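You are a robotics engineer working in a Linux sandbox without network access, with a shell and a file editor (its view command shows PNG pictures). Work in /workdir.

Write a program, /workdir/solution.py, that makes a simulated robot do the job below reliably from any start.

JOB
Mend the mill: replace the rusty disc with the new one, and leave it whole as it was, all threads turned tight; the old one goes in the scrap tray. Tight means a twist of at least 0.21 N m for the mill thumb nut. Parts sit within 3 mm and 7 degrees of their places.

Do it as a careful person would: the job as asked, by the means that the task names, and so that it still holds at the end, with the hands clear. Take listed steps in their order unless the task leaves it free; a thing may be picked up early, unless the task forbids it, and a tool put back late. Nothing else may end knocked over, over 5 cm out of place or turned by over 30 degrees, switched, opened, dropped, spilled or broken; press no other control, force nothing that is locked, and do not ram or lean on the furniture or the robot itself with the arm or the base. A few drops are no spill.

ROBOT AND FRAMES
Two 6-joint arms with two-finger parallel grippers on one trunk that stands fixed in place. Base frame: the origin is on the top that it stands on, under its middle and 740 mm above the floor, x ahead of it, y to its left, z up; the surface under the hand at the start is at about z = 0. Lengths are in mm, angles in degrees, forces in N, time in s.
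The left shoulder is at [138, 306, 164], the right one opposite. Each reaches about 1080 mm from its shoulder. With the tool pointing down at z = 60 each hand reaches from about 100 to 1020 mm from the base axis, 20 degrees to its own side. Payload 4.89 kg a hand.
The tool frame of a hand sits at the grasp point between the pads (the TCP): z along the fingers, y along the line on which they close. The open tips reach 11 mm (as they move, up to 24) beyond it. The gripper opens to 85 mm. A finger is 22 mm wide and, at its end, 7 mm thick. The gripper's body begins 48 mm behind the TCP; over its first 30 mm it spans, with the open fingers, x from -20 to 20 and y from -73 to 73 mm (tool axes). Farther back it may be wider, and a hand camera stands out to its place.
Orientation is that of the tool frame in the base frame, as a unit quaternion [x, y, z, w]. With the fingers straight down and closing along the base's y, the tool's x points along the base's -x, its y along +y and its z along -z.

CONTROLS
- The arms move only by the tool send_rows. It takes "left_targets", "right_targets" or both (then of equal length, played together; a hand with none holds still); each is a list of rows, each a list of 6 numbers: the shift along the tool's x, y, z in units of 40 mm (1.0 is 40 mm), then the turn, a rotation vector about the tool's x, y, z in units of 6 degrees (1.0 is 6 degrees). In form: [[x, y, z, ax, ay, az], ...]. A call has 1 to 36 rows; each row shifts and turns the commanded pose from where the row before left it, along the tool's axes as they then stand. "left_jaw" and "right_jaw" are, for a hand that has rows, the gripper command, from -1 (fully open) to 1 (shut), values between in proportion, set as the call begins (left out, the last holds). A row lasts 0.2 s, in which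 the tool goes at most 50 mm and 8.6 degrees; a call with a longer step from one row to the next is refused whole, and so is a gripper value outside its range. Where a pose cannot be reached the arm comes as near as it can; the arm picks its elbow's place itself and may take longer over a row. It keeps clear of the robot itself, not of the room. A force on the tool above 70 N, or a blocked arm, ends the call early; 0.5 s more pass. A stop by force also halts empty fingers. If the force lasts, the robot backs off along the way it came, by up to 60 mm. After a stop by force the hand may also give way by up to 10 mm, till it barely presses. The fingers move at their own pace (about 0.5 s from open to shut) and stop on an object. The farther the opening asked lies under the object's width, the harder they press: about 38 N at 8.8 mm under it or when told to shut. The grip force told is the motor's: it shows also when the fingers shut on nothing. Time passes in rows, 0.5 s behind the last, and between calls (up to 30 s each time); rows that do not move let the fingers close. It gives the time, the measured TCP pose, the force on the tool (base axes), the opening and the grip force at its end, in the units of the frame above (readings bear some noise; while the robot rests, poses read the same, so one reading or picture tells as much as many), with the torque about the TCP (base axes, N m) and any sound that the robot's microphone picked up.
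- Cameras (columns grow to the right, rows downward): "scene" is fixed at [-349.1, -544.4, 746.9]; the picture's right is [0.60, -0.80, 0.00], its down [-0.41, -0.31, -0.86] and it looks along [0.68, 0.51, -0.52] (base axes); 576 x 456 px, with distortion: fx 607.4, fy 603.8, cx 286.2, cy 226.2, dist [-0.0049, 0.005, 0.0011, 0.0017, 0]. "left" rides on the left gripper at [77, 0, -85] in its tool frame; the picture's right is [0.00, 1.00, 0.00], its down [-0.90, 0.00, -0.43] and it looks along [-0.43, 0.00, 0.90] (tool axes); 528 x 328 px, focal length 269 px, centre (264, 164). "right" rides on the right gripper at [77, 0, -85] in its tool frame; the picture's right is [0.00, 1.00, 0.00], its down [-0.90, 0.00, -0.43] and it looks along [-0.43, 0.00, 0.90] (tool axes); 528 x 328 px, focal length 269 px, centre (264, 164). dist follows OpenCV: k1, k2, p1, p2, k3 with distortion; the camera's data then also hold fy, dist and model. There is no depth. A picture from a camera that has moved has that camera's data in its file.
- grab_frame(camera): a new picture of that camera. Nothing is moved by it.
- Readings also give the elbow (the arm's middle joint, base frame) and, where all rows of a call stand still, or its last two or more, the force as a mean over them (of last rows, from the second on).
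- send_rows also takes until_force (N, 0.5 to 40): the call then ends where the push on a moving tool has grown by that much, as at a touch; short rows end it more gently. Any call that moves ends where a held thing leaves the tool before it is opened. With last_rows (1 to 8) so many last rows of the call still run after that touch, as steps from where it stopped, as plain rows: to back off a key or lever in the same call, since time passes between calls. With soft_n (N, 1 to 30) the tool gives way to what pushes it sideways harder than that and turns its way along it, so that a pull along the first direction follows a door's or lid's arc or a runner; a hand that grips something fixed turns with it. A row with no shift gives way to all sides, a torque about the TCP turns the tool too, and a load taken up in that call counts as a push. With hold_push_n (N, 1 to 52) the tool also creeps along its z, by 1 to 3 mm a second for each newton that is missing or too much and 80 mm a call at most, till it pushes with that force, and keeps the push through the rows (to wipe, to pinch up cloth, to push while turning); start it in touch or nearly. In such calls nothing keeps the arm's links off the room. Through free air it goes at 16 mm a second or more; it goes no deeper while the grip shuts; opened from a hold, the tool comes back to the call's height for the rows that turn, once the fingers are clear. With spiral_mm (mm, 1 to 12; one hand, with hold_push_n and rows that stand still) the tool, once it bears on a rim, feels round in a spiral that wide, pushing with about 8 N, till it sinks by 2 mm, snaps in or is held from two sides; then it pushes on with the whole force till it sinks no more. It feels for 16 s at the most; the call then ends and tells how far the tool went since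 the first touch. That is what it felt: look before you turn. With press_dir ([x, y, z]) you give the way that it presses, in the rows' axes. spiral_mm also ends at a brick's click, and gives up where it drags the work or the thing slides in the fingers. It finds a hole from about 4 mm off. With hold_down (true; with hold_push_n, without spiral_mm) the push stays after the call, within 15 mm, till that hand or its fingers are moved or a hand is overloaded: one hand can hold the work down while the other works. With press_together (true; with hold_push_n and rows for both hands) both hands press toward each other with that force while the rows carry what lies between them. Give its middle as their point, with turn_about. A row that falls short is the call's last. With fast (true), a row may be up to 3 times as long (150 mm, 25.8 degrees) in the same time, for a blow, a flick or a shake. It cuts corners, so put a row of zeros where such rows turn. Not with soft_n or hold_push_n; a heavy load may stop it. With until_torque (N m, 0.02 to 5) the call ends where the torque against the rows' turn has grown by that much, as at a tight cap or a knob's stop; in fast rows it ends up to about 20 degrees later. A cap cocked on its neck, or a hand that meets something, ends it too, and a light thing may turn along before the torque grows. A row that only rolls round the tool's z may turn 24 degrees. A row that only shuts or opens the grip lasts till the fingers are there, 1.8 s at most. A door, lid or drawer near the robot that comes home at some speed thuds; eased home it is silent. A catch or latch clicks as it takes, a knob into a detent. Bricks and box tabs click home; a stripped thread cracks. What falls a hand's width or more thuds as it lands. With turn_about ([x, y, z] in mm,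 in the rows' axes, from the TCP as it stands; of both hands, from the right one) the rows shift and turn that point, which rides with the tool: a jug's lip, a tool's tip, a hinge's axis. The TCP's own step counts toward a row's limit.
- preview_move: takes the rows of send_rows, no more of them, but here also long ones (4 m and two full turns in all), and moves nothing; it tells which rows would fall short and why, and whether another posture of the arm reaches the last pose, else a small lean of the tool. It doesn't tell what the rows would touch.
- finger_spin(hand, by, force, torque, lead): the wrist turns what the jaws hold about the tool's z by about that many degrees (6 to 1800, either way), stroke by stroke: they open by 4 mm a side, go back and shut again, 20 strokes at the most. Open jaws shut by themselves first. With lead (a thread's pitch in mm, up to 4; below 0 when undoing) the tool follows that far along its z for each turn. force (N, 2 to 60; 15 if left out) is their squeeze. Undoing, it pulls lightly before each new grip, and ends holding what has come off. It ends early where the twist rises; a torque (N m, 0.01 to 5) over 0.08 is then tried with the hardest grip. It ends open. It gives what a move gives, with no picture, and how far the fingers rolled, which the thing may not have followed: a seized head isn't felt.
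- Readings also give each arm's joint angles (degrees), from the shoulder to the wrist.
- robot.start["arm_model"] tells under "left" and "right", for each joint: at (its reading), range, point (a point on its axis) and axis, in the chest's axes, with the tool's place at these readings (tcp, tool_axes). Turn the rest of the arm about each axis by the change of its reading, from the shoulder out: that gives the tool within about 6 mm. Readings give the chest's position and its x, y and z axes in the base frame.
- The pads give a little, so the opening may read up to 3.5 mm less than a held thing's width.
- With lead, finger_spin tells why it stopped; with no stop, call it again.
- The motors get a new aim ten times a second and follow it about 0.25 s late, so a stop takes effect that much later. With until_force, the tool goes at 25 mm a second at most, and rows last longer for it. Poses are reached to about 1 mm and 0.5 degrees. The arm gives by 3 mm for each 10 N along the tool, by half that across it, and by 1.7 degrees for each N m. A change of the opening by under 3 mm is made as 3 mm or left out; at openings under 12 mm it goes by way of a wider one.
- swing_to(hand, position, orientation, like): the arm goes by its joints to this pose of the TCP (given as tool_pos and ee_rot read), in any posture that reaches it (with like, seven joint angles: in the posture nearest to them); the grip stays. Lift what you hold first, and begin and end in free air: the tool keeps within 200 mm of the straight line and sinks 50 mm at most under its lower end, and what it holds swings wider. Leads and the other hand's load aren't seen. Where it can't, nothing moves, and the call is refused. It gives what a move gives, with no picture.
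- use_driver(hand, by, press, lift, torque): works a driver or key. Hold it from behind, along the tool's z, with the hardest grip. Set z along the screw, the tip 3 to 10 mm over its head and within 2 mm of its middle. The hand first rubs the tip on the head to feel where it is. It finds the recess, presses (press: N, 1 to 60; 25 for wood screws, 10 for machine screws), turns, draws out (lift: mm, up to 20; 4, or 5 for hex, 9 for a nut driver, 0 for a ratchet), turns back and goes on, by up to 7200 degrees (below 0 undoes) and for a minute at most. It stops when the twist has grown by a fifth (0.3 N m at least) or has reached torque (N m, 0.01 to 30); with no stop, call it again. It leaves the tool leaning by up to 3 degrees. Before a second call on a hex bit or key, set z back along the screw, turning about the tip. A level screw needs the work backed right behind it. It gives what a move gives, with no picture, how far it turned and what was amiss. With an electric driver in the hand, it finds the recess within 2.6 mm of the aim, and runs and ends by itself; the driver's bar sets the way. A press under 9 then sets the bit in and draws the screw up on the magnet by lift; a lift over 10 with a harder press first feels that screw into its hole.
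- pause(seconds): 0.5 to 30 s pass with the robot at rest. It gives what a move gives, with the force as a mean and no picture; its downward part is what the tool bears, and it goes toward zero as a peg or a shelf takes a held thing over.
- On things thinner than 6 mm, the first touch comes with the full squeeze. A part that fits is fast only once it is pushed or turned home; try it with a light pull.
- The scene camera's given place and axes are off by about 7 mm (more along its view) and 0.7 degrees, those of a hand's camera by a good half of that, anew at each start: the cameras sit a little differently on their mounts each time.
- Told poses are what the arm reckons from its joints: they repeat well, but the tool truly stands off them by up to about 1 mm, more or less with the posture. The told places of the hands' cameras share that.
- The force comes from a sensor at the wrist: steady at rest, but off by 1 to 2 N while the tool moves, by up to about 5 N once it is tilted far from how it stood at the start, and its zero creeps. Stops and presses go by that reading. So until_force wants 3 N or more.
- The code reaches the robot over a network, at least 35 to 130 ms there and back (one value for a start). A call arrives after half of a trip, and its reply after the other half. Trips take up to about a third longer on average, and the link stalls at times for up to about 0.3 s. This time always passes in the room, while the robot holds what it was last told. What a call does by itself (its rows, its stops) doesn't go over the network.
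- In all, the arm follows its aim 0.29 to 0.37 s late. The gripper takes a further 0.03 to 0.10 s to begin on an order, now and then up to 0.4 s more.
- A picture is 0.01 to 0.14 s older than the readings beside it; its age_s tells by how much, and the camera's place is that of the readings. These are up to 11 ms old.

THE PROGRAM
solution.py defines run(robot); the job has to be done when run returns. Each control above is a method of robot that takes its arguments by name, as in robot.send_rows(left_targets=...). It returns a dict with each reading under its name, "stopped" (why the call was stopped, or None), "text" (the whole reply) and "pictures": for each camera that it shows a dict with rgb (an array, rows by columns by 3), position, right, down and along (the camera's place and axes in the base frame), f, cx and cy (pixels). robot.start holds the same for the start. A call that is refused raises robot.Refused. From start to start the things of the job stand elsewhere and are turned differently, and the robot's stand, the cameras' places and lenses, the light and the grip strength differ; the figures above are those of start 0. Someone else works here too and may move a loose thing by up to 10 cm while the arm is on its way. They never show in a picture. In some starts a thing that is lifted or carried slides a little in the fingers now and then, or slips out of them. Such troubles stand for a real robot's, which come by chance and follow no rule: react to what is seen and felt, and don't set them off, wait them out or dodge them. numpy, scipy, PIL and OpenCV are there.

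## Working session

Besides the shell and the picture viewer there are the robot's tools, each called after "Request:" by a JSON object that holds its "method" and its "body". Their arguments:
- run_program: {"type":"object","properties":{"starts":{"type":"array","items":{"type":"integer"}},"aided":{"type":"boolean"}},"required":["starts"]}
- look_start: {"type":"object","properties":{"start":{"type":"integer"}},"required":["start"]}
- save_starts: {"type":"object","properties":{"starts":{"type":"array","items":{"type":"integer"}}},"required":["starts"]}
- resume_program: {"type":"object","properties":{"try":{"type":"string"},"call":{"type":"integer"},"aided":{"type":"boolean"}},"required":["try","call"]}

Start 0 reads:
t: 0.0
left_tool_pos: [497.5, 554.9, 367.7]
left_ee_rot: [0.0, 1.0, 0.0, 0.0]
left_contact_force: [0.1, 0.1, 0.3]
left_torque: [-0.02, 0.01, 0.01]
left_width: 85.3
left_finger_force: 0.1
left_joint angles: [-34.2, -7.2, 0.0, 93.7, 86.4, 90.0, -34.2]
left_elbow: [19.9, 384.1, 586.2]
right_tool_pos: [475.0, -1.8, 384.5]
right_ee_rot: [0.0, 1.0, 0.0, 0.0]
right_contact_force: [-0.1, 0.0, 0.1]
right_torque: [0.01, -0.01, 0.0]
right_width: 85.3
right_finger_force: 0.1
right_joint angles: [32.1, 11.4, 0.0, 71.8, 83.3, 90.0, 32.1]
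right_elbow: [127.9, -369.2, 581.0]
chest position: [-0.1, 0.3, 164.0]
chest axes: [[1.0, 0.0, 0.0], [0.0, 1.0, 0.0], [0.0, 0.0, 1.0]]
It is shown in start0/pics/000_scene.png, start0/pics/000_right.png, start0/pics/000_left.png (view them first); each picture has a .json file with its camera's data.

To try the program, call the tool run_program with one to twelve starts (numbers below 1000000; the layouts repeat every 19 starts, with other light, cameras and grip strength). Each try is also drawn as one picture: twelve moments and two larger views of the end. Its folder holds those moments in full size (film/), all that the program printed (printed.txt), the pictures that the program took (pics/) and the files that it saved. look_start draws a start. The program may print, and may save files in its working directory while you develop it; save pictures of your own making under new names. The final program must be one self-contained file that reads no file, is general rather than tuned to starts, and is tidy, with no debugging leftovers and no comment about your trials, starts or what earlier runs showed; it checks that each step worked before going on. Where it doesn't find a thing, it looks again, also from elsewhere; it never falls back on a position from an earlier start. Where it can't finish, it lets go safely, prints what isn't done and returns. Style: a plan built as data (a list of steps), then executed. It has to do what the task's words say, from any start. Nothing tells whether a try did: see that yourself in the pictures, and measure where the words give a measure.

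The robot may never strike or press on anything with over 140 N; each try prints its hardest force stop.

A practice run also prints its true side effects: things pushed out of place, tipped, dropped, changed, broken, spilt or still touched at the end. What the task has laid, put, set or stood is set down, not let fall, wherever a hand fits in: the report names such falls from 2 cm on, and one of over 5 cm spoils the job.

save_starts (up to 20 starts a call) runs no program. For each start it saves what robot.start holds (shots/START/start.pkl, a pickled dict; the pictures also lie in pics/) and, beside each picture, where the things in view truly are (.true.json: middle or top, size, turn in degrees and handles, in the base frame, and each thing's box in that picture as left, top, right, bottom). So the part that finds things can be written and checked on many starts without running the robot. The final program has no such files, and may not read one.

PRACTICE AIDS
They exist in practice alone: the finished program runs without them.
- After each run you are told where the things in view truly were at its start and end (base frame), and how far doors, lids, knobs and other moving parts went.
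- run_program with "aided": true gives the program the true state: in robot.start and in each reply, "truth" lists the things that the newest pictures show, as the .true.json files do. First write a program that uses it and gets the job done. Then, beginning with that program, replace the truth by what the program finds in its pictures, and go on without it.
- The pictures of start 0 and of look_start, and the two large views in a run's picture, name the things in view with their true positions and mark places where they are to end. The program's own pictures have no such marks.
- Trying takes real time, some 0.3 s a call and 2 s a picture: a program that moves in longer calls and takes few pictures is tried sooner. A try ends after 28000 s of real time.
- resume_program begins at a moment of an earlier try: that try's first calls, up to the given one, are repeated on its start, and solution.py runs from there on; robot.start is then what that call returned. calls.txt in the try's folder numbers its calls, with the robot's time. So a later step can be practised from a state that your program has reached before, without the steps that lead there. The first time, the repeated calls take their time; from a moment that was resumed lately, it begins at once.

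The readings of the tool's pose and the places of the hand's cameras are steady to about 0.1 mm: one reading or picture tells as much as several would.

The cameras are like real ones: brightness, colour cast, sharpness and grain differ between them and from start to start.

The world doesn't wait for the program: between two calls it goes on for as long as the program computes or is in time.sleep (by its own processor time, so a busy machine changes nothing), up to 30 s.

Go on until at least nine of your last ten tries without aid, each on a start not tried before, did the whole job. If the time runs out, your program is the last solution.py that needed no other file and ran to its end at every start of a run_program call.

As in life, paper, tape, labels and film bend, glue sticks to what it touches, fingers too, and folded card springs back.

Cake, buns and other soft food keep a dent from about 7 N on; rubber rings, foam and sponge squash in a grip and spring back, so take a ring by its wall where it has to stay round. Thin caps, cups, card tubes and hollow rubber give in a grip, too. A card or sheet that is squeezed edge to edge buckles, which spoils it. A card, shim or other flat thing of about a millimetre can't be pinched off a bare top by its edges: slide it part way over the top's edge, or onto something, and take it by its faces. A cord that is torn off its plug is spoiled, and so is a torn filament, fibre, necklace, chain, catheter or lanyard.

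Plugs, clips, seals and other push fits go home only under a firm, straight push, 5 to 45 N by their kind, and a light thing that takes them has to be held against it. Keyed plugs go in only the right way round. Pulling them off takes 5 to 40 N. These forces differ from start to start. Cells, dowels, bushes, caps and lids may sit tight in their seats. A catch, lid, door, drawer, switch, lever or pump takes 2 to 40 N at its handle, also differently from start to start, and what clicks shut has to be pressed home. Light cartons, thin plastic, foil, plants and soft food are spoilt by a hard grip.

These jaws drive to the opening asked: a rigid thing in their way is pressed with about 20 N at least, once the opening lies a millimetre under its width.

```bash
cd /workdir; ls -laR . | head -60; for f in start0/pics/*.json; do echo $f; cat $f; echo; done; nproc; free -g; python3 -c "import sys, numpy, scipy, cv2; print(sys.version, numpy.__version__, scipy.__version__, cv2.__version__)"
```

```text
.:
total 16
drwxr-xr-x  4 agent agent 4096 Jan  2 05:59 .
drwxr-xr-x 22 root  root  4096 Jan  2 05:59 ..
drwxr-xr-x  2 agent agent 4096 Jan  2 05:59 pics
drwxr-xr-x  3 agent agent 4096 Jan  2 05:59 start0

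./pics:
total 8
drwxr-xr-x 2 agent agent 4096 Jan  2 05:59 .
drwxr-xr-x 4 agent agent 4096 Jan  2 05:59 ..

./start0:
total 12
drwxr-xr-x 3 agent agent 4096 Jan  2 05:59 .
drwxr-xr-x 4 agent agent 4096 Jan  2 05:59 ..
drwxr-xr-x 2 agent agent 4096 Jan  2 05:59 pics

./start0/pics:
total 884
drwxr-xr-x 2 agent agent   4096 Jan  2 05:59 .
drwxr-xr-x 3 agent agent   4096 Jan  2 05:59 ..
-rw-r--r-- 1 agent agent    194 Jan  1  1970 000_left.json
-rw-r--r-- 1 agent agent 238325 Jan  1  1970 000_left.png
-rw-r--r-- 1 agent agent    191 Jan  1  1970 000_right.json
-rw-r--r-- 1 agent agent 286140 Jan  1  1970 000_right.png
-rw-r--r-- 1 agent agent    274 Jan  1  1970 000_scene.json
-rw-r--r-- 1 agent agent 353845 Jan  1  1970 000_scene.png
start0/pics/000_left.json
{"position": [420.2, 554.6, 453.0], "right": [0.0012, 1.0, -0.0002], "down": [0.9026, -0.0009, 0.4304], "along": [0.4304, -0.0007, -0.9026], "f": 269.1, "cx": 264.0, "cy": 164.0, "age_s": 0.047}
start0/pics/000_right.json
{"position": [397.7, -0.9, 468.9], "right": [0.0011, 1.0, 0.0001], "down": [0.9028, -0.001, 0.4301], "along": [0.4301, -0.0003, -0.9028], "f": 269.1, "cx": 264.0, "cy": 164.0, "age_s": 0.025}
start0/pics/000_scene.json
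{"position": [-349.1, -544.4, 746.9], "right": [0.6006, -0.7996, 0.0], "down": [-0.4125, -0.3098, -0.8566], "along": [0.6849, 0.5145, -0.5159], "f": 607.4, "cx": 286.2, "cy": 226.2, "fy": 603.8, "dist": [-0.0049, 0.005, 0.0011, 0.0017, 0], "model": "radial", "age_s": 0.043}
2
               total        used        free      shared  buff/cache   available
Mem:               3           0           3           0           0           3
Swap:              0           0           0
3.13.15 (main, Aug  5 2026, 12:25:43) [GCC 15.3.0] 2.3.5 1.16.1 4.12.0
```

View /workdir/start0/pics/000_scene.png

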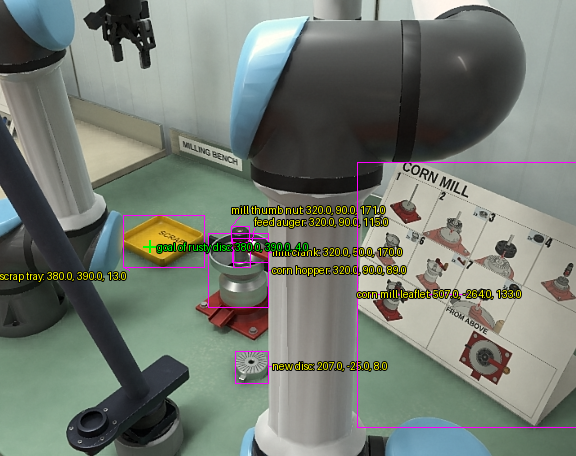

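View /workdir/start0/pics/000_right.png

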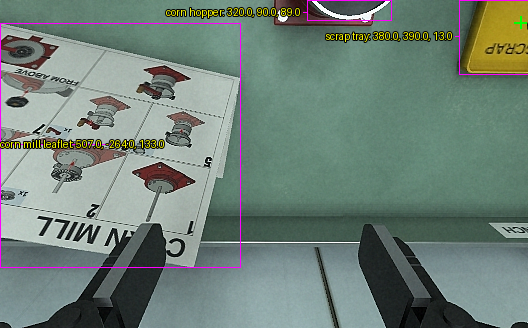

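View /workdir/start0/pics/000_left.png

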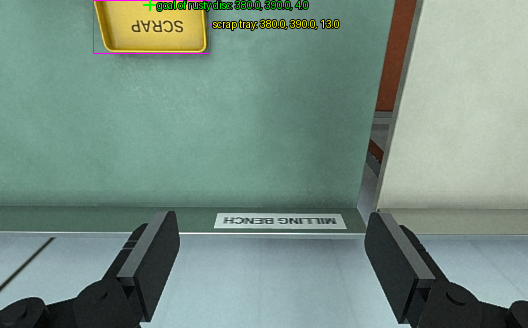

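Request:
{"method": "save_starts", "body": {"starts": [0,1,2,3,4,5,6,7,8,9,10,11,12,13,14,15,16,17,18]}}

```text
shots/0: start.pkl, pics/000_scene.true.json, pics/000_right.true.json, pics/000_left.true.json
shots/1: start.pkl, pics/000_scene.true.json, pics/000_right.true.json, pics/000_left.true.json
shots/2: start.pkl, pics/000_scene.true.json, pics/000_right.true.json, pics/000_left.true.json
shots/3: start.pkl, pics/000_scene.true.json, pics/000_right.true.json, pics/000_left.true.json
shots/4: start.pkl, pics/000_scene.true.json, pics/000_right.true.json, pics/000_left.true.json
shots/5: start.pkl, pics/000_scene.true.json, pics/000_right.true.json, pics/000_left.true.json
shots/6: start.pkl, pics/000_scene.true.json, pics/000_right.true.json, pics/000_left.true.json
shots/7: start.pkl, pics/000_scene.true.json, pics/000_right.true.json, pics/000_left.true.json
shots/8: start.pkl, pics/000_scene.true.json, pics/000_right.true.json, pics/000_left.true.json
shots/9: start.pkl, pics/000_scene.true.json, pics/000_right.true.json, pics/000_left.true.json
shots/10: start.pkl, pics/000_scene.true.json, pics/000_right.true.json, pics/000_left.true.json
shots/11: start.pkl, pics/000_scene.true.json, pics/000_right.true.json, pics/000_left.true.json
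shots/12: start.pkl, pics/000_scene.true.json, pics/000_right.true.json, pics/000_left.true.json
shots/13: start.pkl, pics/000_scene.true.json, pics/000_right.true.json, pics/000_left.true.json
shots/14: start.pkl, pics/000_scene.true.json, pics/000_right.true.json, pics/000_left.true.json
shots/15: start.pkl, pics/000_scene.true.json, pics/000_right.true.json, pics/000_left.true.json
shots/16: start.pkl, pics/000_scene.true.json, pics/000_right.true.json, pics/000_left.true.json
shots/17: start.pkl, pics/000_scene.true.json, pics/000_right.true.json, pics/000_left.true.json
shots/18: start.pkl, pics/000_scene.true.json, pics/000_right.true.json, pics/000_left.true.json
```

```bash
cd /workdir; ls shots/0 shots/0/pics; cat shots/0/pics/*.true.json; python3 -c "
import pickle
s=pickle.load(open('shots/0/start.pkl','rb'))
for k,v in s.items():
    if k=='pictures':
        for c,p in v.items(): print(c,{a:(b if a!='rgb' else b.shape) for a,b in p.items()})
    else: print(k,repr(v))
"
```

```text
shots/0:
pics
start.pkl

shots/0/pics:
000_left.json
000_left.png
000_left.true.json
000_right.json
000_right.png
000_right.true.json
000_scene.json
000_scene.png
000_scene.true.json
{"time_s": 0.0, "things": [{"name": "new disc", "centre": [207.0, -25.0, 8.0], "size": [74.0, 56.0, 16.0], "yaw": -167.0, "tilt": 0, "foot_top_z": [0.0, 16.0]}, {"name": "feed auger", "centre": [320.0, 90.0, 115.0], "size": [30.0, 30.0, 75.0], "yaw": -90.0, "tilt": 0, "foot_top_z": [78.0, 153.0]}, {"name": "corn hopper", "centre": [320.0, 90.0, 89.0], "size": [160.0, 116.0, 100.0], "yaw": -90.0, "tilt": 0, "foot_top_z": [39.0, 139.0]}, {"name": "mill crank", "centre": [320.0, 50.0, 170.0], "size": [108.0, 29.0, 52.0], "yaw": -90.0, "tilt": 0, "foot_top_z": [144.0, 196.0]}, {"name": "mill thumb nut",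 "centre": [320.0, 90.0, 171.0], "size": [31.0, 31.0, 18.0], "yaw": -90.0, "tilt": 0, "foot_top_z": [162.0, 180.0]}, {"name": "scrap", "top": [380.0, 390.0, 4.0], "size": [144.0, 124.0], "yaw": -90.0}, {"name": "corn mill leaflet", "centre": [507.0, -264.0, 133.0], "size": [420.0, 193.0, 265.0], "yaw": -102.0, "tilt": 0, "foot_top_z": [0.0, 265.0]}, {"name": "scrap tray", "centre": [380.0, 390.0, 13.0], "size": [150.0, 130.0, 25.0], "yaw": -90.0, "tilt": 0, "foot_top_z": [0.0, 25.0], "box": [93, 0, 209, 53]}]}{"time_s": 0.0, "things": [{"name": "new disc", "centre": [207.0, -25.0, 8.0], "size": [74.0, 56.0, 16.0], "yaw": -167.0, "tilt": 0, "foot_top_z": [0.0, 16.0]}, {"name": "feed auger", "centre": [320.0, 90.0, 115.0], "size": [30.0, 30.0, 75.0], "yaw": -90.0, "tilt": 0, "foot_top_z": [78.0, 153.0]}, {"name": "corn hopper", "centre": [320.0, 90.0, 89.0], "size": [160.0, 116.0, 100.0], "yaw": -90.0, "tilt": 0, "foot_top_z": [39.0, 139.0], "box": [307, 0, 391, 20]}, {"name": "mill crank", "centre": [320.0, 50.0, 170.0], "size": [108.0, 29.0, 52.0], "yaw": -90.0, "tilt": 0, "foot_top_z": [144.0, 196.0]}, {"name": "mill thumb nut", "centre": [320.0, 90.0, 171.0], "size": [31.0, 31.0, 18.0], "yaw": -90.0, "tilt": 0, "foot_top_z": [162.0, 180.0]}, {"name": "scrap", "top": [380.0, 390.0, 4.0], "size": [144.0, 124.0], "yaw": -90.0}, {"name": "corn mill leaflet", "centre": [507.0, -264.0, 133.0], "size": [420.0, 193.0, 265.0], "yaw": -102.0, "tilt": 0, "foot_top_z": [0.0, 265.0], "box": [0, 23, 240, 267]}, {"name": "scrap tray", "centre": [380.0, 390.0, 13.0], "size": [150.0, 130.0, 25.0], "yaw": -90.0, "tilt": 0, "foot_top_z": [0.0, 25.0], "box": [459, 0, 528, 74]}]}{"time_s": 0.0, "things": [{"name": "new disc", "centre": [207.0, -25.0, 8.0], "size": [74.0, 56.0, 16.0], "yaw":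 -167.0, "tilt": 0, "foot_top_z": [0.0, 16.0], "box": [235, 351, 268, 383]}, {"name": "feed auger", "centre": [320.0, 90.0, 115.0], "size": [30.0, 30.0, 75.0], "yaw": -90.0, "tilt": 0, "foot_top_z": [78.0, 153.0], "box": [233, 250, 250, 267]}, {"name": "corn hopper", "centre": [320.0, 90.0, 89.0], "size": [160.0, 116.0, 100.0], "yaw": -90.0, "tilt": 0, "foot_top_z": [39.0, 139.0], "box": [208, 233, 268, 307]}, {"name": "mill crank", "centre": [320.0, 50.0, 170.0], "size": [108.0, 29.0, 52.0], "yaw": -90.0, "tilt": 0, "foot_top_z": [144.0, 196.0], "box": [232, 238, 268, 262]}, {"name": "mill thumb nut", "centre": [320.0, 90.0, 171.0], "size": [31.0, 31.0, 18.0], "yaw": -90.0, "tilt": 0, "foot_top_z": [162.0, 180.0], "box": [231, 226, 249, 242]}, {"name": "scrap", "top": [380.0, 390.0, 4.0], "size": [144.0, 124.0], "yaw": -90.0}, {"name": "corn mill leaflet", "centre": [507.0, -264.0, 133.0], "size": [420.0, 193.0, 265.0], "yaw": -102.0, "tilt": 0, "foot_top_z": [0.0, 265.0], "box": [357, 162, 581, 427]}, {"name": "scrap tray", "centre": [380.0, 390.0, 13.0], "size": [150.0, 130.0, 25.0], "yaw": -90.0, "tilt": 0, "foot_top_z": [0.0, 25.0], "box": [123, 215, 204, 267]}]}stopped None
text 't: 0.0\nleft_tool_pos: [497.5, 554.9, 367.7]\nleft_ee_rot: [0.0, 1.0, 0.0, 0.0]\nleft_contact_force: [0.1, 0.1, 0.3]\nleft_torque: [-0.02, 0.01, 0.01]\nleft_width: 85.3\nleft_finger_force: 0.1\nleft_joint angles: [-34.2, -7.2, 0.0, 93.7, 86.4, 90.0, -34.2]\nleft_elbow: [19.9, 384.1, 586.2]\nright_tool_pos: [475.0, -1.8, 384.5]\nright_ee_rot: [0.0, 1.0, 0.0, 0.0]\nright_contact_force: [-0.1, 0.0, 0.1]\nright_torque: [0.01, -0.01, 0.0]\nright_width: 85.3\nright_finger_force: 0.1\nright_joint angles: [32.1, 11.4, 0.0, 71.8, 83.3, 90.0, 32.1]\nright_elbow: [127.9, -369.2, 581.0]\nchest position: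 [-0.1, 0.3, 164.0]\nchest axes: [[1.0, 0.0, 0.0], [0.0, 1.0, 0.0], [0.0, 0.0, 1.0]]'
t 0.0
left_tool_pos [497.5, 554.9, 367.7]
left_ee_rot [0.0, 1.0, 0.0, 0.0]
left_contact_force [0.1, 0.1, 0.3]
left_torque [-0.02, 0.01, 0.01]
left_width 85.3
left_finger_force 0.1
left_joint angles [-34.2, -7.2, 0.0, 93.7, 86.4, 90.0, -34.2]
left_elbow [19.9, 384.1, 586.2]
right_tool_pos [475.0, -1.8, 384.5]
right_ee_rot [0.0, 1.0, 0.0, 0.0]
right_contact_force [-0.1, 0.0, 0.1]
right_torque [0.01, -0.01, 0.0]
right_width 85.3
right_finger_force 0.1
right_joint angles [32.1, 11.4, 0.0, 71.8, 83.3, 90.0, 32.1]
right_elbow [127.9, -369.2, 581.0]
chest position [-0.1, 0.3, 164.0]
chest axes [[1.0, 0.0, 0.0], [0.0, 1.0, 0.0], [0.0, 0.0, 1.0]]
scene {'position': array([-349.1, -544.4,  746.9]), 'right': array([ 0.6006, -0.7996,  0.    ]), 'down': array([-0.4125, -0.3098, -0.8566]), 'along': array([ 0.6849,  0.5145, -0.5159]), 'f': 607.4, 'cx': 286.2, 'cy': 226.2, 'fy': 603.8, 'dist': array([-0.0049,  0.005 ,  0.0011,  0.0017,  0.    ]), 'model': 'radial', 'age_s': 0.043, 'rgb': (456, 576, 3)}
right {'position': array([397.7,  -0.9, 468.9]), 'right': array([1.1e-03, 1.0e+00, 1.0e-04]), 'down': array([ 0.9028, -0.001 ,  0.4301]), 'along': array([ 4.301e-01, -3.000e-04, -9.028e-01]), 'f': 269.1, 'cx': 264.0, 'cy': 164.0, 'age_s': 0.025, 'rgb': (328, 528, 3)}
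left {'position': array([420.2, 554.6, 453. ]), 'right': array([ 1.2e-03,  1.0e+00, -2.0e-04]), 'down': array([ 9.026e-01, -9.000e-04,  4.304e-01]), 'along': array([ 4.304e-01, -7.000e-04, -9.026e-01]), 'f': 269.1, 'cx': 264.0, 'cy': 164.0, 'age_s': 0.047, 'rgb': (328, 528, 3)}
arm_model {'left': {'at': [-34.19, -7.23, 0.01, 93.68, 86.44, 89.97, -34.2], 'range': [[-170.0, 170.0], [-95.0, 112.0], [0.0, 0.0], [2.0, 164.0], [-66.0, 273.0], [-170.0, 170.0], [-175.0, 175.0]], 'point': [[60.0, 420.0, 0.0], [137.5, 305.8, 0.0], [137.5, 305.8, 0.0], [19.7, 384.1, 421.7], [343.3, 604.0, 445.9], [414.7, 498.9, 445.9], [497.4, 555.1, 345.9]], 'axis': [[0.0, 0.0, -1.0], [-0.5619, 0.8272, 0.0], [0.0, 0.0, 0.0], [-0.5619, 0.8272, 0.0], [0.5619, -0.8272, 0.0], [0.8272, 0.5619, -0.0002], [-0.0002, 0.0006, 1.0]], 'slides': [False, False, False, False, False, False, False], 'tcp': [497.4, 555.0, 203.9], 'tool_axes': [[-1.0, 0.0002, -0.0002], [0.0002, 1.0, -0.0006], [0.0002, -0.0006, -1.0]]}, 'right': {'at': [32.09, 11.44, 0.0, 71.84, 83.28, 90.01, 32.09], 'range': [[-170.0, 170.0], [-95.0, 112.0], [0.0, 0.0], [2.0, 164.0], [-66.0, 273.0], [-170.0, 170.0], [-175.0, 175.0]], 'point': [[60.0, -420.0, 0.0], [-13.3, -303.1, 0.0], [-13.3, -303.1, 0.0], [127.7, -369.3, 416.6], [457.6, -162.5, 462.4], [390.1, -54.9, 462.4], [474.8, -1.8, 362.4]], 'axis': [[0.0, 0.0, 1.0], [-0.5312, 0.8472, 0.0], [0.0, 0.0, 0.0], [-0.5312, 0.8472, 0.0], [0.5312, -0.8472, 0.0], [-0.8472, -0.5312, 0.0001], [0.0, -0.0001, -1.0]], 'slides': [False, False, False, False, False, False, False], 'tcp': [474.8, -1.8, 220.4], 'tool_axes': [[-1.0, 0.0001, 0.0], [0.0001, 1.0, -0.0001], [0.0, -0.0001, -1.0]]}}
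```

```bash
cd /workdir; mkdir -p v; python3 -c "
import pickle,cv2,numpy as np
ims=[]
for i in range(19):
    s=pickle.load(open(f'shots/{i}/start.pkl','rb'))
    im=s['pictures']['scene']['rgb'][:,:,::-1].copy()
    cv2.putText(im,str(i),(5,25),0,1,(0,0,255),2)
    ims.append(im)
ims.append(ims[0]*0)
for k in range(0,20,10):
  pass
cv2.imwrite('v/a.png',np.vstack([np.hstack(ims[r*3:r*3+3]) for r in range(3)]))
cv2.imwrite('v/b.png',np.vstack([np.hstack(ims[9+r*3:9+r*3+3]) for r in range(3)]))
"
```

```text
(no output)
```

View /workdir/v/a.png

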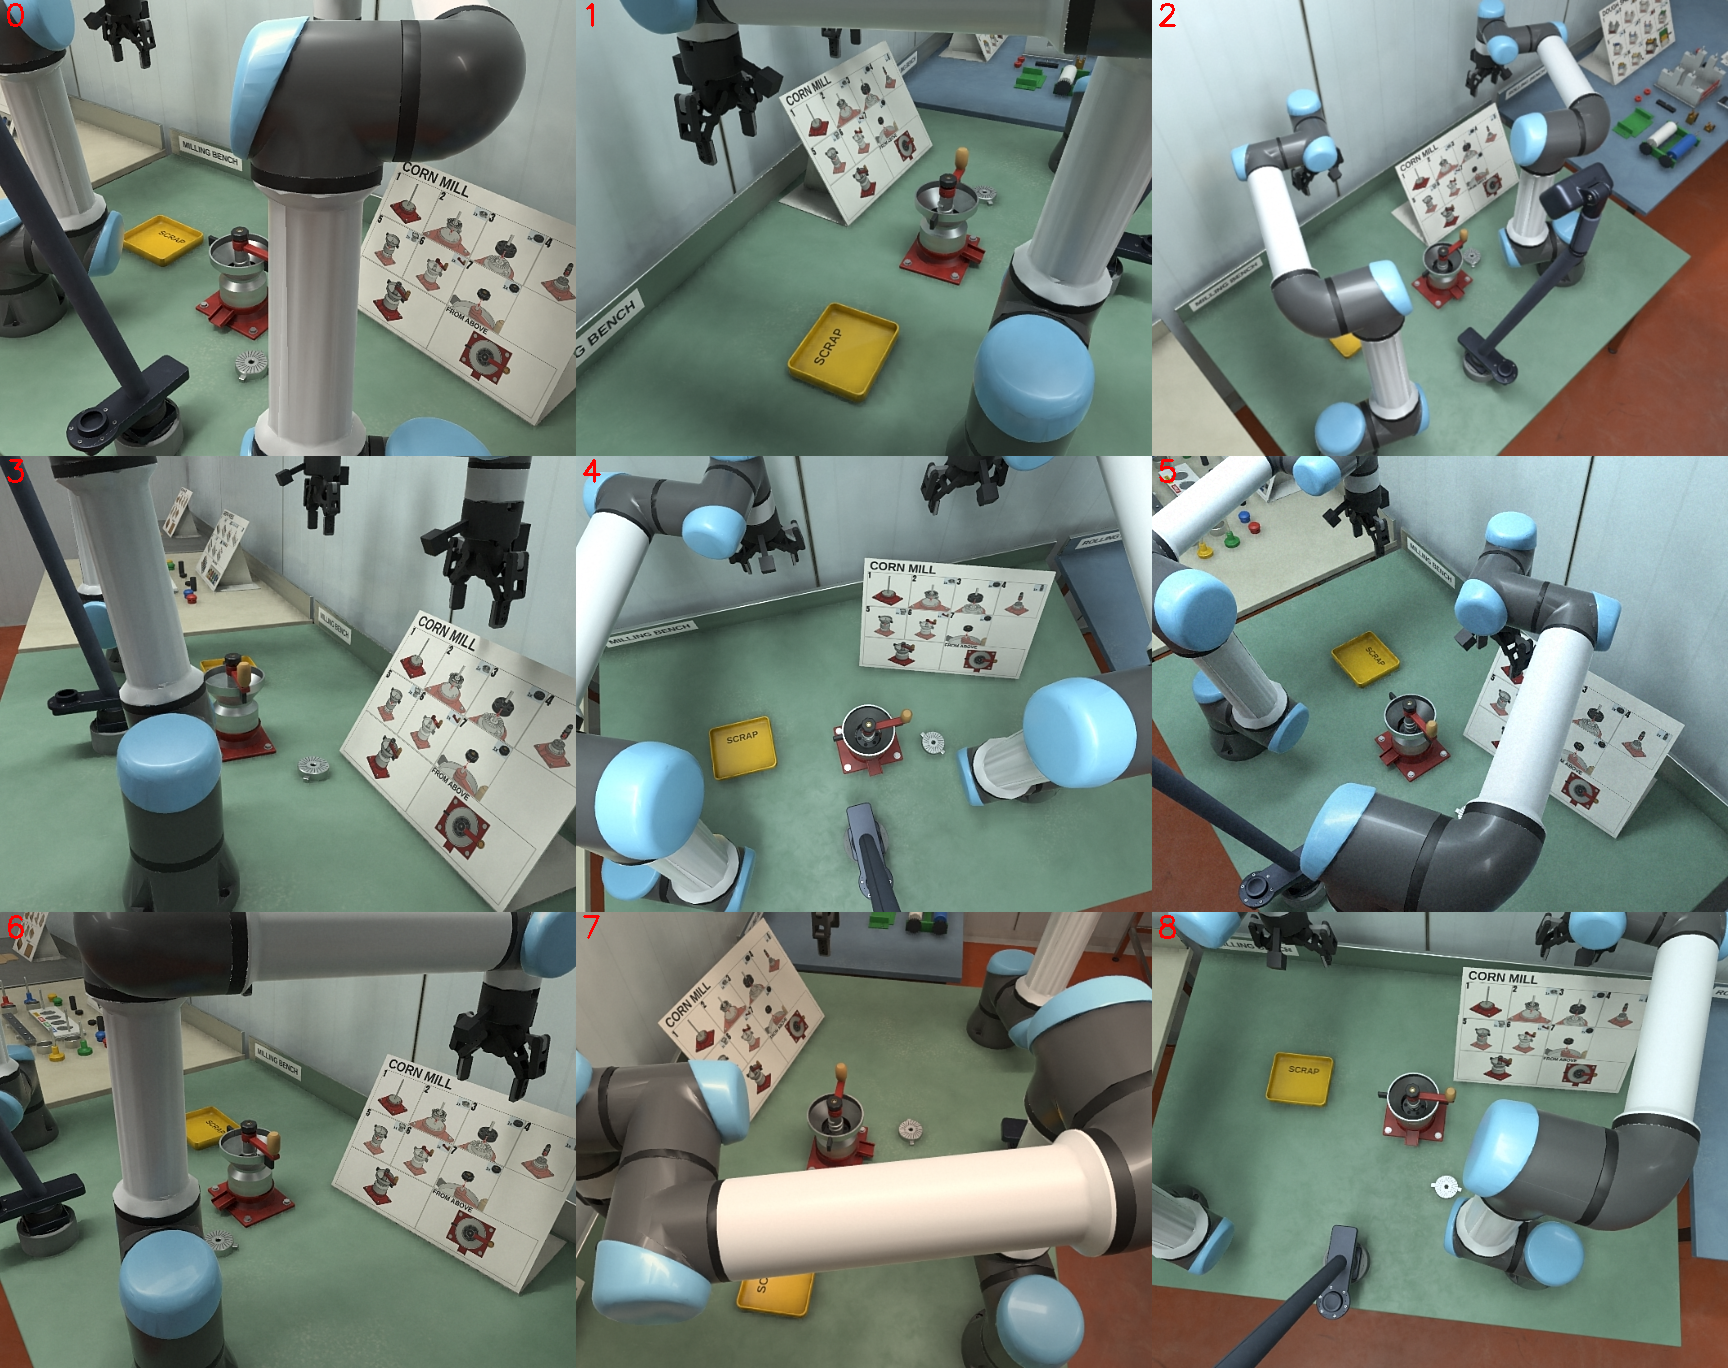

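```bash
cd /workdir; python3 -c "
import json,pickle
for i in range(19):
    t=json.load(open(f'shots/{i}/pics/000_scene.true.json'))['things']
    s=pickle.load(open(f'shots/{i}/start.pkl','rb'))
    print(i, 'L',s['left_tool_pos'],'R',s['right_tool_pos'],'cam',s['pictures']['scene']['position'], s['chest position'])
    for x in t:
        if x['name'] in('scrap',): continue
        print('     ',x['name'],x.get('centre'),x['size'],x['yaw'], 'vis' if 'box' in x else '')
" | head -170
```

```text
0 L [497.5, 554.9, 367.7] R [475.0, -1.8, 384.5] cam [-349.1 -544.4  746.9] [-0.1, 0.3, 164.0]
      new disc [207.0, -25.0, 8.0] [74.0, 56.0, 16.0] -167.0 vis
      feed auger [320.0, 90.0, 115.0] [30.0, 30.0, 75.0] -90.0 vis
      corn hopper [320.0, 90.0, 89.0] [160.0, 116.0, 100.0] -90.0 vis
      mill crank [320.0, 50.0, 170.0] [108.0, 29.0, 52.0] -90.0 vis
      mill thumb nut [320.0, 90.0, 171.0] [31.0, 31.0, 18.0] -90.0 vis
      corn mill leaflet [507.0, -264.0, 133.0] [420.0, 193.0, 265.0] -102.0 vis
      scrap tray [380.0, 390.0, 13.0] [150.0, 130.0, 25.0] -90.0 vis
1 L [520.9, 298.2, 322.7] R [548.3, -117.3, 335.6] cam [ 64.3 786.4 656.4] [-0.0, -0.0, 164.2]
      new disc [244.0, -193.0, 8.0] [74.0, 56.0, 16.0] -52.0 vis
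      feed auger [270.0, 40.0, 115.0] [30.0, 30.0, 75.0] -90.0 vis
      corn hopper [270.0, 40.0, 89.0] [160.0, 116.0, 100.0] -90.0 vis
      mill crank [270.0, 0.0, 170.0] [108.0, 29.0, 52.0] -90.0 vis
      mill thumb nut [270.0, 40.0, 171.0] [31.0, 31.0, 18.0] -90.0 vis
      corn mill leaflet [551.0, -181.0, 133.0] [420.0, 193.0, 265.0] -96.0 vis
      scrap tray [330.0, 340.0, 13.0] [150.0, 130.0, 25.0] -90.0 vis
2 L [556.1, 71.2, 376.6] R [566.8, -567.2, 325.0] cam [-404.7  563.7 1603.1] [0.0, 0.0, 163.9]
      new disc [271.0, -240.0, 8.0] [74.0, 56.0, 16.0] -38.0 vis
      mill runner [270.0, -110.0, 74.0] [56.0, 56.0, 25.0] -90.0 vis
      feed auger [270.0, -110.0, 115.0] [30.0, 30.0, 75.0] -90.0 vis
      corn hopper [270.0, -110.0, 89.0] [160.0, 116.0, 100.0] -90.0 vis
      mill crank [270.0, -150.0, 170.0] [108.0, 29.0, 52.0] -90.0 vis
      mill thumb nut [270.0, -110.0, 171.0] [31.0, 31.0, 18.0] -90.0 vis
      corn mill leaflet [484.0, -380.0, 133.0] [420.0, 193.0, 265.0] -91.0 vis
3 L [458.9, 122.3, 376.8] R [508.6, -353.2, 323.4] cam [  15.6 -962.   529.5] [0.2, 0.1, 163.9]
      new disc [323.0, -214.0, 8.0] [74.0, 56.0, 16.0] -131.0 vis
      feed auger [220.0, -60.0, 115.0] [30.0, 30.0, 75.0] -90.0 vis
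      corn hopper [220.0, -60.0, 89.0] [160.0, 116.0, 100.0] -90.0 vis
      mill crank [220.0, -100.0, 170.0] [108.0, 29.0, 52.0] -90.0 vis
      mill thumb nut [220.0, -60.0, 171.0] [31.0, 31.0, 18.0] -90.0 vis
      corn mill leaflet [506.0, -371.0, 133.0] [420.0, 193.0, 265.0] -85.0 vis
      scrap tray [280.0, 240.0, 13.0] [150.0, 130.0, 25.0] -90.0 vis
4 L [557.6, 61.2, 328.9] R [528.9, -304.5, 429.4] cam [ -15.8   14.3 1050.2] [-0.0, -0.0, 164.0]
      new disc [182.0, -216.0, 8.0] [74.0, 56.0, 16.0] 33.0 vis
      mill runner [220.0, -60.0, 74.0] [56.0, 56.0, 25.0] -90.0 vis
      feed auger [220.0, -60.0, 115.0] [30.0, 30.0, 75.0] -90.0 vis
      corn hopper [220.0, -60.0, 89.0] [160.0, 116.0, 100.0] -90.0 vis
      mill crank [220.0, -100.0, 170.0] [108.0, 29.0, 52.0] -90.0 vis
      mill thumb nut [220.0, -60.0, 171.0] [31.0, 31.0, 18.0] -90.0 vis
      corn mill leaflet [453.0, -319.0, 133.0] [420.0, 193.0, 265.0] -109.0 vis
5 L [484.6, 452.2, 369.1] R [475.1, -8.6, 392.8] cam [ -58.6 -542.8 1226.8] [-0.0, 0.2, 163.8]
      new disc [365.0, -89.0, 8.0] [74.0, 56.0, 16.0] -68.0 vis
      mill runner [370.0, 140.0, 74.0] [56.0, 56.0, 25.0] -90.0 vis
      feed auger [370.0, 140.0, 115.0] [30.0, 30.0, 75.0] -90.0 vis
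      corn hopper [370.0, 140.0, 89.0] [160.0, 116.0, 100.0] -90.0 vis
      mill crank [370.0, 100.0, 170.0] [108.0, 29.0, 52.0] -90.0 vis
      mill thumb nut [370.0, 140.0, 171.0] [31.0, 31.0, 18.0] -90.0 vis
      corn mill leaflet [630.0, -87.0, 133.0] [420.0, 193.0, 265.0] -77.0 vis
      scrap tray [430.0, 440.0, 13.0] [150.0, 130.0, 25.0] -90.0 vis
6 L [466.5, 86.0, 385.5] R [584.0, -453.5, 338.2] cam [-108.  -878.   682.7] [0.1, -0.0, 164.1]
      new disc [243.0, -198.0, 8.0] [74.0, 56.0, 16.0] 133.0 vis
      mill runner [370.0, -110.0, 74.0] [56.0, 56.0, 25.0] -90.0 
      feed auger [370.0, -110.0, 115.0] [30.0, 30.0, 75.0] -90.0 vis
      corn hopper [370.0, -110.0, 89.0] [160.0, 116.0, 100.0] -90.0 vis
      mill crank [370.0, -150.0, 170.0] [108.0, 29.0, 52.0] -90.0 vis
      mill thumb nut [370.0, -110.0, 171.0] [31.0, 31.0, 18.0] -90.0 vis
      corn mill leaflet [656.0, -369.0, 133.0] [420.0, 193.0, 265.0] -83.0 vis
      scrap tray [430.0, 190.0, 13.0] [150.0, 130.0, 25.0] -90.0 vis
7 L [579.4, 408.1, 332.1] R [451.2, -147.5, 418.4] cam [282.6 638.1 914.1] [-0.1, 0.0, 164.0]
      new disc [261.0, -34.0, 8.0] [74.0, 56.0, 16.0] -80.0 vis
      mill runner [420.0, 40.0, 74.0] [56.0, 56.0, 25.0] -90.0 vis
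      feed auger [420.0, 40.0, 115.0] [30.0, 30.0, 75.0] -90.0 vis
      corn hopper [420.0, 40.0, 89.0] [160.0, 116.0, 100.0] -90.0 vis
      mill crank [420.0, 0.0, 170.0] [108.0, 29.0, 52.0] -90.0 vis
      mill thumb nut [420.0, 40.0, 171.0] [31.0, 31.0, 18.0] -90.0 vis
      scrap tray [480.0, 340.0, 13.0] [150.0, 130.0, 25.0] -90.0 vis
      corn mill leaflet [680.0, -231.0, 133.0] [420.0, 193.0, 265.0] -105.0 vis
8 L [549.4, 116.3, 350.1] R [627.2, -394.3, 331.7] cam [  15.6 -198.9 1109. ] [0.1, 0.1, 164.2]
      new disc [197.0, -206.0, 8.0] [74.0, 56.0, 16.0] 87.0 vis
      mill runner [370.0, -110.0, 74.0] [56.0, 56.0, 25.0] -90.0 vis
      feed auger [370.0, -110.0, 115.0] [30.0, 30.0, 75.0] -90.0 vis
      corn hopper [370.0, -110.0, 89.0] [160.0, 116.0, 100.0] -90.0 vis
      mill crank [370.0, -150.0, 170.0] [108.0, 29.0, 52.0] -90.0 vis
      mill thumb nut [370.0, -110.0, 171.0] [31.0, 31.0, 18.0] -90.0 vis
      corn mill leaflet [577.0, -401.0, 133.0] [420.0, 193.0, 265.0] -88.0 vis
      scrap tray [430.0, 190.0, 13.0] [150.0, 130.0, 25.0] -90.0 vis
9 L [496.8, 260.6, 377.0] R [382.1, -70.0, 411.8] cam [-152.8  411.2 1011.4] [0.2, -0.1, 163.9]
      new disc [190.0, -150.0, 8.0] [74.0, 56.0, 16.0] -103.0 vis
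      mill runner [420.0, 40.0, 74.0] [56.0, 56.0, 25.0] -90.0 vis
      feed auger [420.0, 40.0, 115.0] [30.0, 30.0, 75.0] -90.0 vis
      corn hopper [420.0, 40.0, 89.0] [160.0, 116.0, 100.0] -90.0 vis
      mill crank [420.0, 0.0, 170.0] [108.0, 29.0, 52.0] -90.0 vis
      mill thumb nut [420.0, 40.0, 171.0] [31.0, 31.0, 18.0] -90.0 vis
      scrap tray [480.0, 340.0, 13.0] [150.0, 130.0, 25.0] -90.0 vis
      corn mill leaflet [603.0, -275.0, 133.0] [420.0, 193.0, 265.0] -85.0 vis
10 L [512.7, 406.0, 402.8] R [472.9, -39.1, 398.9] cam [ 29.1 590.6 953.7] [-0.1, 0.1, 164.2]
      new disc [287.0, 13.0, 8.0] [74.0, 56.0, 16.0] 142.0 vis
      mill runner [420.0, 90.0, 74.0] [56.0, 56.0, 25.0] -90.0 vis
      feed auger [420.0, 90.0, 115.0] [30.0, 30.0, 75.0] -90.0 vis
      corn hopper [420.0, 90.0, 89.0] [160.0, 116.0, 100.0] -90.0 vis
      mill crank [420.0, 50.0, 170.0] [108.0, 29.0, 52.0] -90.0 vis
      mill thumb nut [420.0, 90.0, 171.0] [31.0, 31.0, 18.0] -90.0 vis
      corn mill leaflet [702.0, -56.0, 133.0] [420.0, 193.0, 265.0] -91.0 vis
      scrap tray [480.0, 390.0, 13.0] [150.0, 130.0, 25.0] -90.0 vis
11 L [538.1, 316.5, 362.0] R [470.7, -61.8, 397.9] cam [ -67.5  221.6 1080. ] [-0.1, 0.1, 163.9]
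      new disc [200.0, 37.0, 8.0] [74.0, 56.0, 16.0] 35.0 vis
      mill runner [420.0, 40.0, 74.0] [56.0, 56.0, 25.0] -90.0 vis
      feed auger [420.0, 40.0, 115.0] [30.0, 30.0, 75.0] -90.0 vis
      corn hopper [420.0, 40.0, 89.0] [160.0, 116.0, 100.0] -90.0 vis
      mill crank [420.0, 0.0, 170.0] [108.0, 29.0, 52.0] -90.0 vis
      mill thumb nut [420.0, 40.0, 171.0] [31.0, 31.0, 18.0] -90.0 vis
      scrap tray [480.0, 340.0, 13.0] [150.0, 130.0, 25.0] -90.0 vis
      corn mill leaflet [594.0, -211.0, 133.0] [420.0, 193.0, 265.0] -91.0 vis
12 L [464.5, 97.6, 391.7] R [521.8, -367.9, 396.5] cam [ -39.4 -768.6  821.6] [0.2, -0.1, 164.0]
      new disc [196.0, -306.0, 8.0] [74.0, 56.0, 16.0] -128.0 vis
      mill runner [420.0, -60.0, 74.0] [56.0, 56.0, 25.0] -90.0 
      feed auger [420.0, -60.0, 115.0] [30.0, 30.0, 75.0] -90.0 vis
      corn hopper [420.0, -60.0, 89.0] [160.0, 116.0, 100.0] -90.0 vis
      mill crank [420.0, -100.0, 170.0] [108.0, 29.0, 52.0] -90.0 vis
      mill thumb nut [420.0, -60.0, 171.0] [31.0, 31.0, 18.0] -90.0 vis
      corn mill leaflet [596.0, -395.0, 133.0] [420.0, 193.0, 265.0] -104.0 vis
      scrap tray [480.0, 240.0, 13.0] [150.0, 130.0, 25.0] -90.0 vis
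13 L [438.7, 608.8, 396.9] R [385.5, 48.2, 356.1] cam [ -60.9 -159.  1130.7] [0.1, -0.1, 163.9]
      new disc [144.0, 217.0, 8.0] [74.0, 56.0, 16.0] -33.0 vis
      mill runner [270.0, 140.0, 74.0] [56.0, 56.0, 25.0] -90.0 vis
      feed auger [270.0, 140.0, 115.0] [30.0, 30.0, 75.0] -90.0 vis
      corn hopper [270.0, 140.0, 89.0] [160.0, 116.0, 100.0] -90.0 vis
      mill crank [270.0, 100.0, 170.0] [108.0, 29.0, 52.0] -90.0 vis
      mill thumb nut [270.0, 140.0, 171.0] [31.0, 31.0, 18.0] -90.0 vis
      corn mill leaflet [510.0, -122.0, 133.0] [420.0, 193.0, 265.0] -84.0 vis
      scrap tray [330.0, 440.0, 13.0] [150.0, 130.0, 25.0] -90.0 vis
14 L [491.8, 473.4, 404.2] R [387.0, 37.6, 402.3] cam [ -42.9  130.  1157.5] [-0.1, 0.0, 164.1]
      new disc [139.0, -78.0, 8.0] [74.0, 56.0, 16.0] -32.0 vis
      mill runner [320.0, 140.0, 74.0] [56.0, 56.0, 25.0] -90.0 vis
      feed auger [320.0, 140.0, 115.0] [30.0, 30.0, 75.0] -90.0 vis
      corn hopper [320.0, 140.0, 89.0] [160.0, 116.0, 100.0] -90.0 vis
      mill crank [320.0, 100.0, 170.0] [108.0, 29.0, 52.0] -90.0 vis
      mill thumb nut [320.0, 140.0, 171.0] [31.0, 31.0, 18.0] -90.0 vis
      scrap tray [380.0, 440.0, 13.0] [150.0, 130.0, 25.0] -90.0 vis
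      corn mill leaflet [468.0, -224.0, 133.0] [420.0, 193.0, 265.0] -103.0 vis
15 L [468.0, 80.7, 374.8] R [461.3, -381.6, 342.7] cam [ -328.8 -1352.3  1129.2] [0.0, 0.0, 164.0]
      new disc [230.0, -221.0, 8.0] [74.0, 56.0, 16.0] -101.0 vis
      feed auger [220.0, -60.0, 115.0] [30.0, 30.0, 75.0] -90.0 vis
      corn hopper [220.0, -60.0, 89.0] [160.0, 116.0, 100.0] -90.0 vis
      mill crank [220.0, -100.0, 170.0] [108.0, 29.0, 52.0] -90.0 vis
      mill thumb nut [220.0, -60.0, 171.0] [31.0, 31.0, 18.0] -90.0 vis
      corn mill leaflet [407.0, -336.0, 133.0] [420.0, 193.0, 265.0] -88.0 vis
      scrap tray [280.0, 240.0, 13.0] [150.0, 130.0, 25.0] -90.0 vis
16 L [404.5, 513.9, 419.0] R [560.4, -26.9, 331.7] cam [ 208.5 -795.7  512.7] [0.1, 0.1, 163.8]
      new disc [222.0, -44.0, 8.0] [74.0, 56.0, 16.0] -95.0 vis
      feed auger [320.0, 140.0, 115.0] [30.0, 30.0, 75.0] -90.0 vis
      corn hopper [320.0, 140.0, 89.0] [160.0, 116.0, 100.0] -90.0 vis
      mill crank [320.0, 100.0, 170.0] [108.0, 29.0, 52.0] -90.0 vis
      mill thumb nut [320.0, 140.0, 171.0] [31.0, 31.0, 18.0] -90.0 vis
      corn mill leaflet [548.0, -142.0, 133.0] [420.0, 193.0, 265.0] -74.0 vis
      scrap tray [380.0, 440.0, 13.0] [150.0, 130.0, 25.0] -90.0 vis
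17 L [459.9, 321.1, 376.4] R [461.1, -112.6, 382.2] cam [-100.4 1089.7  876.6] [0.2, -0.1, 163.9]
      new disc [337.0, -46.0, 8.0] [74.0, 56.0, 16.0] 37.0 vis
      mill runner [420.0, 90.0, 74.0] [56.0, 56.0, 25.0] -90.0 
      feed auger [420.0, 90.0, 115.0] [30.0, 30.0, 75.0] -90.0 vis
      corn hopper [420.0, 90.0, 89.0] [160.0, 116.0, 100.0] -90.0 vis
      mill crank [420.0, 50.0, 170.0] [108.0, 29.0, 52.0] -90.0 vis
      mill thumb nut [420.0, 90.0, 171.0] [31.0, 31.0, 18.0] -90.0 vis
      scrap tray [480.0, 390.0, 13.0] [150.0, 130.0, 25.0] -90.0 vis
      corn mill leaflet [717.0, -231.0, 133.0] [420.0, 193.0, 265.0] -93.0 vis
18 L [555.8, 463.8, 333.3] R [460.1, -118.7, 402.0] cam [ -41.8 -814.5  591.8] [0.1, -0.1, 164.0]
      new disc [338.0, -88.0, 8.0] [74.0, 56.0, 16.0] -15.0 vis
      mill runner [420.0, 90.0, 74.0] [56.0, 56.0, 25.0] -90.0 
      feed auger [420.0, 90.0, 115.0] [30.0, 30.0, 75.0] -90.0 vis
      corn hopper [420.0, 90.0, 89.0] [160.0, 116.0, 100.0] -90.0 vis
      mill crank [420.0, 50.0, 170.0] [108.0, 29.0, 52.0] -90.0 vis
      mill thumb nut [420.0, 90.0, 171.0] [31.0, 31.0, 18.0] -90.0 vis
      scrap tray [480.0, 390.0, 13.0] [150.0, 130.0, 25.0] -90.0 vis
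      corn mill leaflet [641.0, -267.0, 133.0] [420.0, 193.0, 265.0] -76.0 vis
```

```bash
cd /workdir; mkdir -p dev; cat > dev/xlib.py <<'EOF'
import numpy as np, cv2, pickle, math
from scipy.spatial.transform import Rotation as Rot
A=np.array
def unit(v): v=A(v,float); return v/np.linalg.norm(v)
DOWN=Rot.from_quat([0,1,0,0]).as_matrix()
def rz(d): return Rot.from_euler('z',d,degrees=True).as_matrix()
def ry(d): return Rot.from_euler('y',d,degrees=True).as_matrix()
def rx(d): return Rot.from_euler('x',d,degrees=True).as_matrix()
def down(yaw): return rz(yaw)@DOWN
CAMP=A([77,0,-85.]); CAMR=np.column_stack([[0,1,0],[-0.9028,0,-0.43],[-0.43,0,0.9028]])
class X:
    def __init__(s,robot):
        s.r=robot; s.last=robot.start; s.n=0
    def pose(s,h): return A(s.last[h+'_tool_pos'],float),Rot.from_quat(s.last[h+'_ee_rot']).as_matrix()
    def call(s,name,**k):
        r=getattr(s.r,name)(**k)
        if 'left_tool_pos' in r or 'right_tool_pos' in r: s.last={**s.last,**r}
        return r
    def rows(s,h,p,R,step=40,ang=7,n=None):
        p0,R0=s.pose(h); p=A(p,float)
        if R is None: R=R0
        rv=Rot.from_matrix(R0.T@R).as_rotvec()
        n=n or max(1,math.ceil(np.linalg.norm(p-p0)/step),math.ceil(np.degrees(np.linalg.norm(rv))/ang))
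        out=[]
        for i in range(n):
            Ri=R0@Rot.from_rotvec(rv*i/n).as_matrix()
            out.append([float(x) for x in np.r_[Ri.T@(p-p0)/n/40,np.degrees(rv)/n/6]])
        return out
    def move(s,h,p,R=None,step=40,ang=7,jaw=None,v=True,**k):
        rows=s.rows(h,p,R,step,ang)
        for i in range(0,len(rows),36):
            a={h+'_targets':rows[i:i+36],**k}
            if jaw is not None: a[h+'_jaw']=jaw
            r=s.call('send_rows',**a)
            if r['stopped']: break
        if v: s.rep(h,r,'move %s'%np.round(p,1))
        return r
    def rep(s,h,r,t=''):
        p,R=s.pose(h)
        print(t,'| t',r.get('t'),'pos',p,'yaw %.1f'%np.degrees(np.arctan2(-R[1,0],-R[0,0])),'tilt %.1f'%np.degrees(np.arccos(np.clip(-R[2,2],-1,1))),'F',s.last[h+'_contact_force'],'T',s.last[h+'_torque'],'w',s.last[h+'_width'],s.last[h+'_finger_force'],'J',s.last[h+'_joint angles'],'stop',r['stopped'])
    def jaw(s,h,w,n=3):
        r=s.call('send_rows',**{h+'_targets':[[0]*6]*n,h+'_jaw':float(np.clip(1-2*w/85,-1,1))})
        s.rep(h,r,'jaw %s'%w); return r
    def grab(s,cam,name):
        r=s.r.grab_frame(camera=cam); p=r['pictures'][cam]
        pickle.dump({'pic':p,'pose':s.pose(cam) if cam!='scene' else None,'truth':r.get('truth')},open(name+'.pkl','wb'))
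        cv2.imwrite(name+'.png',p['rgb'][:,:,::-1]); return p
    def view(s,target,along,dist,up=(0,0,1),flip=False):
        along=unit(along); right=unit(np.cross(along,up))
        if flip: right=-right
        dn=np.cross(along,right)
        R=np.column_stack([right,dn,along])@np.linalg.inv(CAMR)
        R=Rot.from_matrix(R).as_matrix()
        return A(target)-along*dist-R@CAMP,R
EOF
cat > dev/e1.py <<'EOF'
def run(robot):
    x=X(robot)
    h='right'
    c=A([507,-264,133.]); ex=A([np.cos(np.radians(-102)),np.sin(np.radians(-102)),0]); ey=np.cross([0,0,1],ex)
    up=unit(ey*0.55+A([0,0,.83])); n=np.cross(ex,up)
    print(n)
    c=c-ey*8
    p,R=x.view(c,-n,330,flip=True)
    print(p,R)
    r=x.move(h,p,R); print(r['text']); print(r.keys(), r['pictures'].keys())
    x.grab(h,'leaf_all')
    for j,v in enumerate([70,-10,-90]):
        for i,u in enumerate([-105,105]):
            p,R=x.view(c+ex*u+up*(v+10),-n,170,flip=True)
            x.move(h,p,R)
            x.grab(h,f'leaf_{j}{i}')
EOF
cat dev/xlib.py dev/e1.py > solution.py
```

```text
(no output)
```

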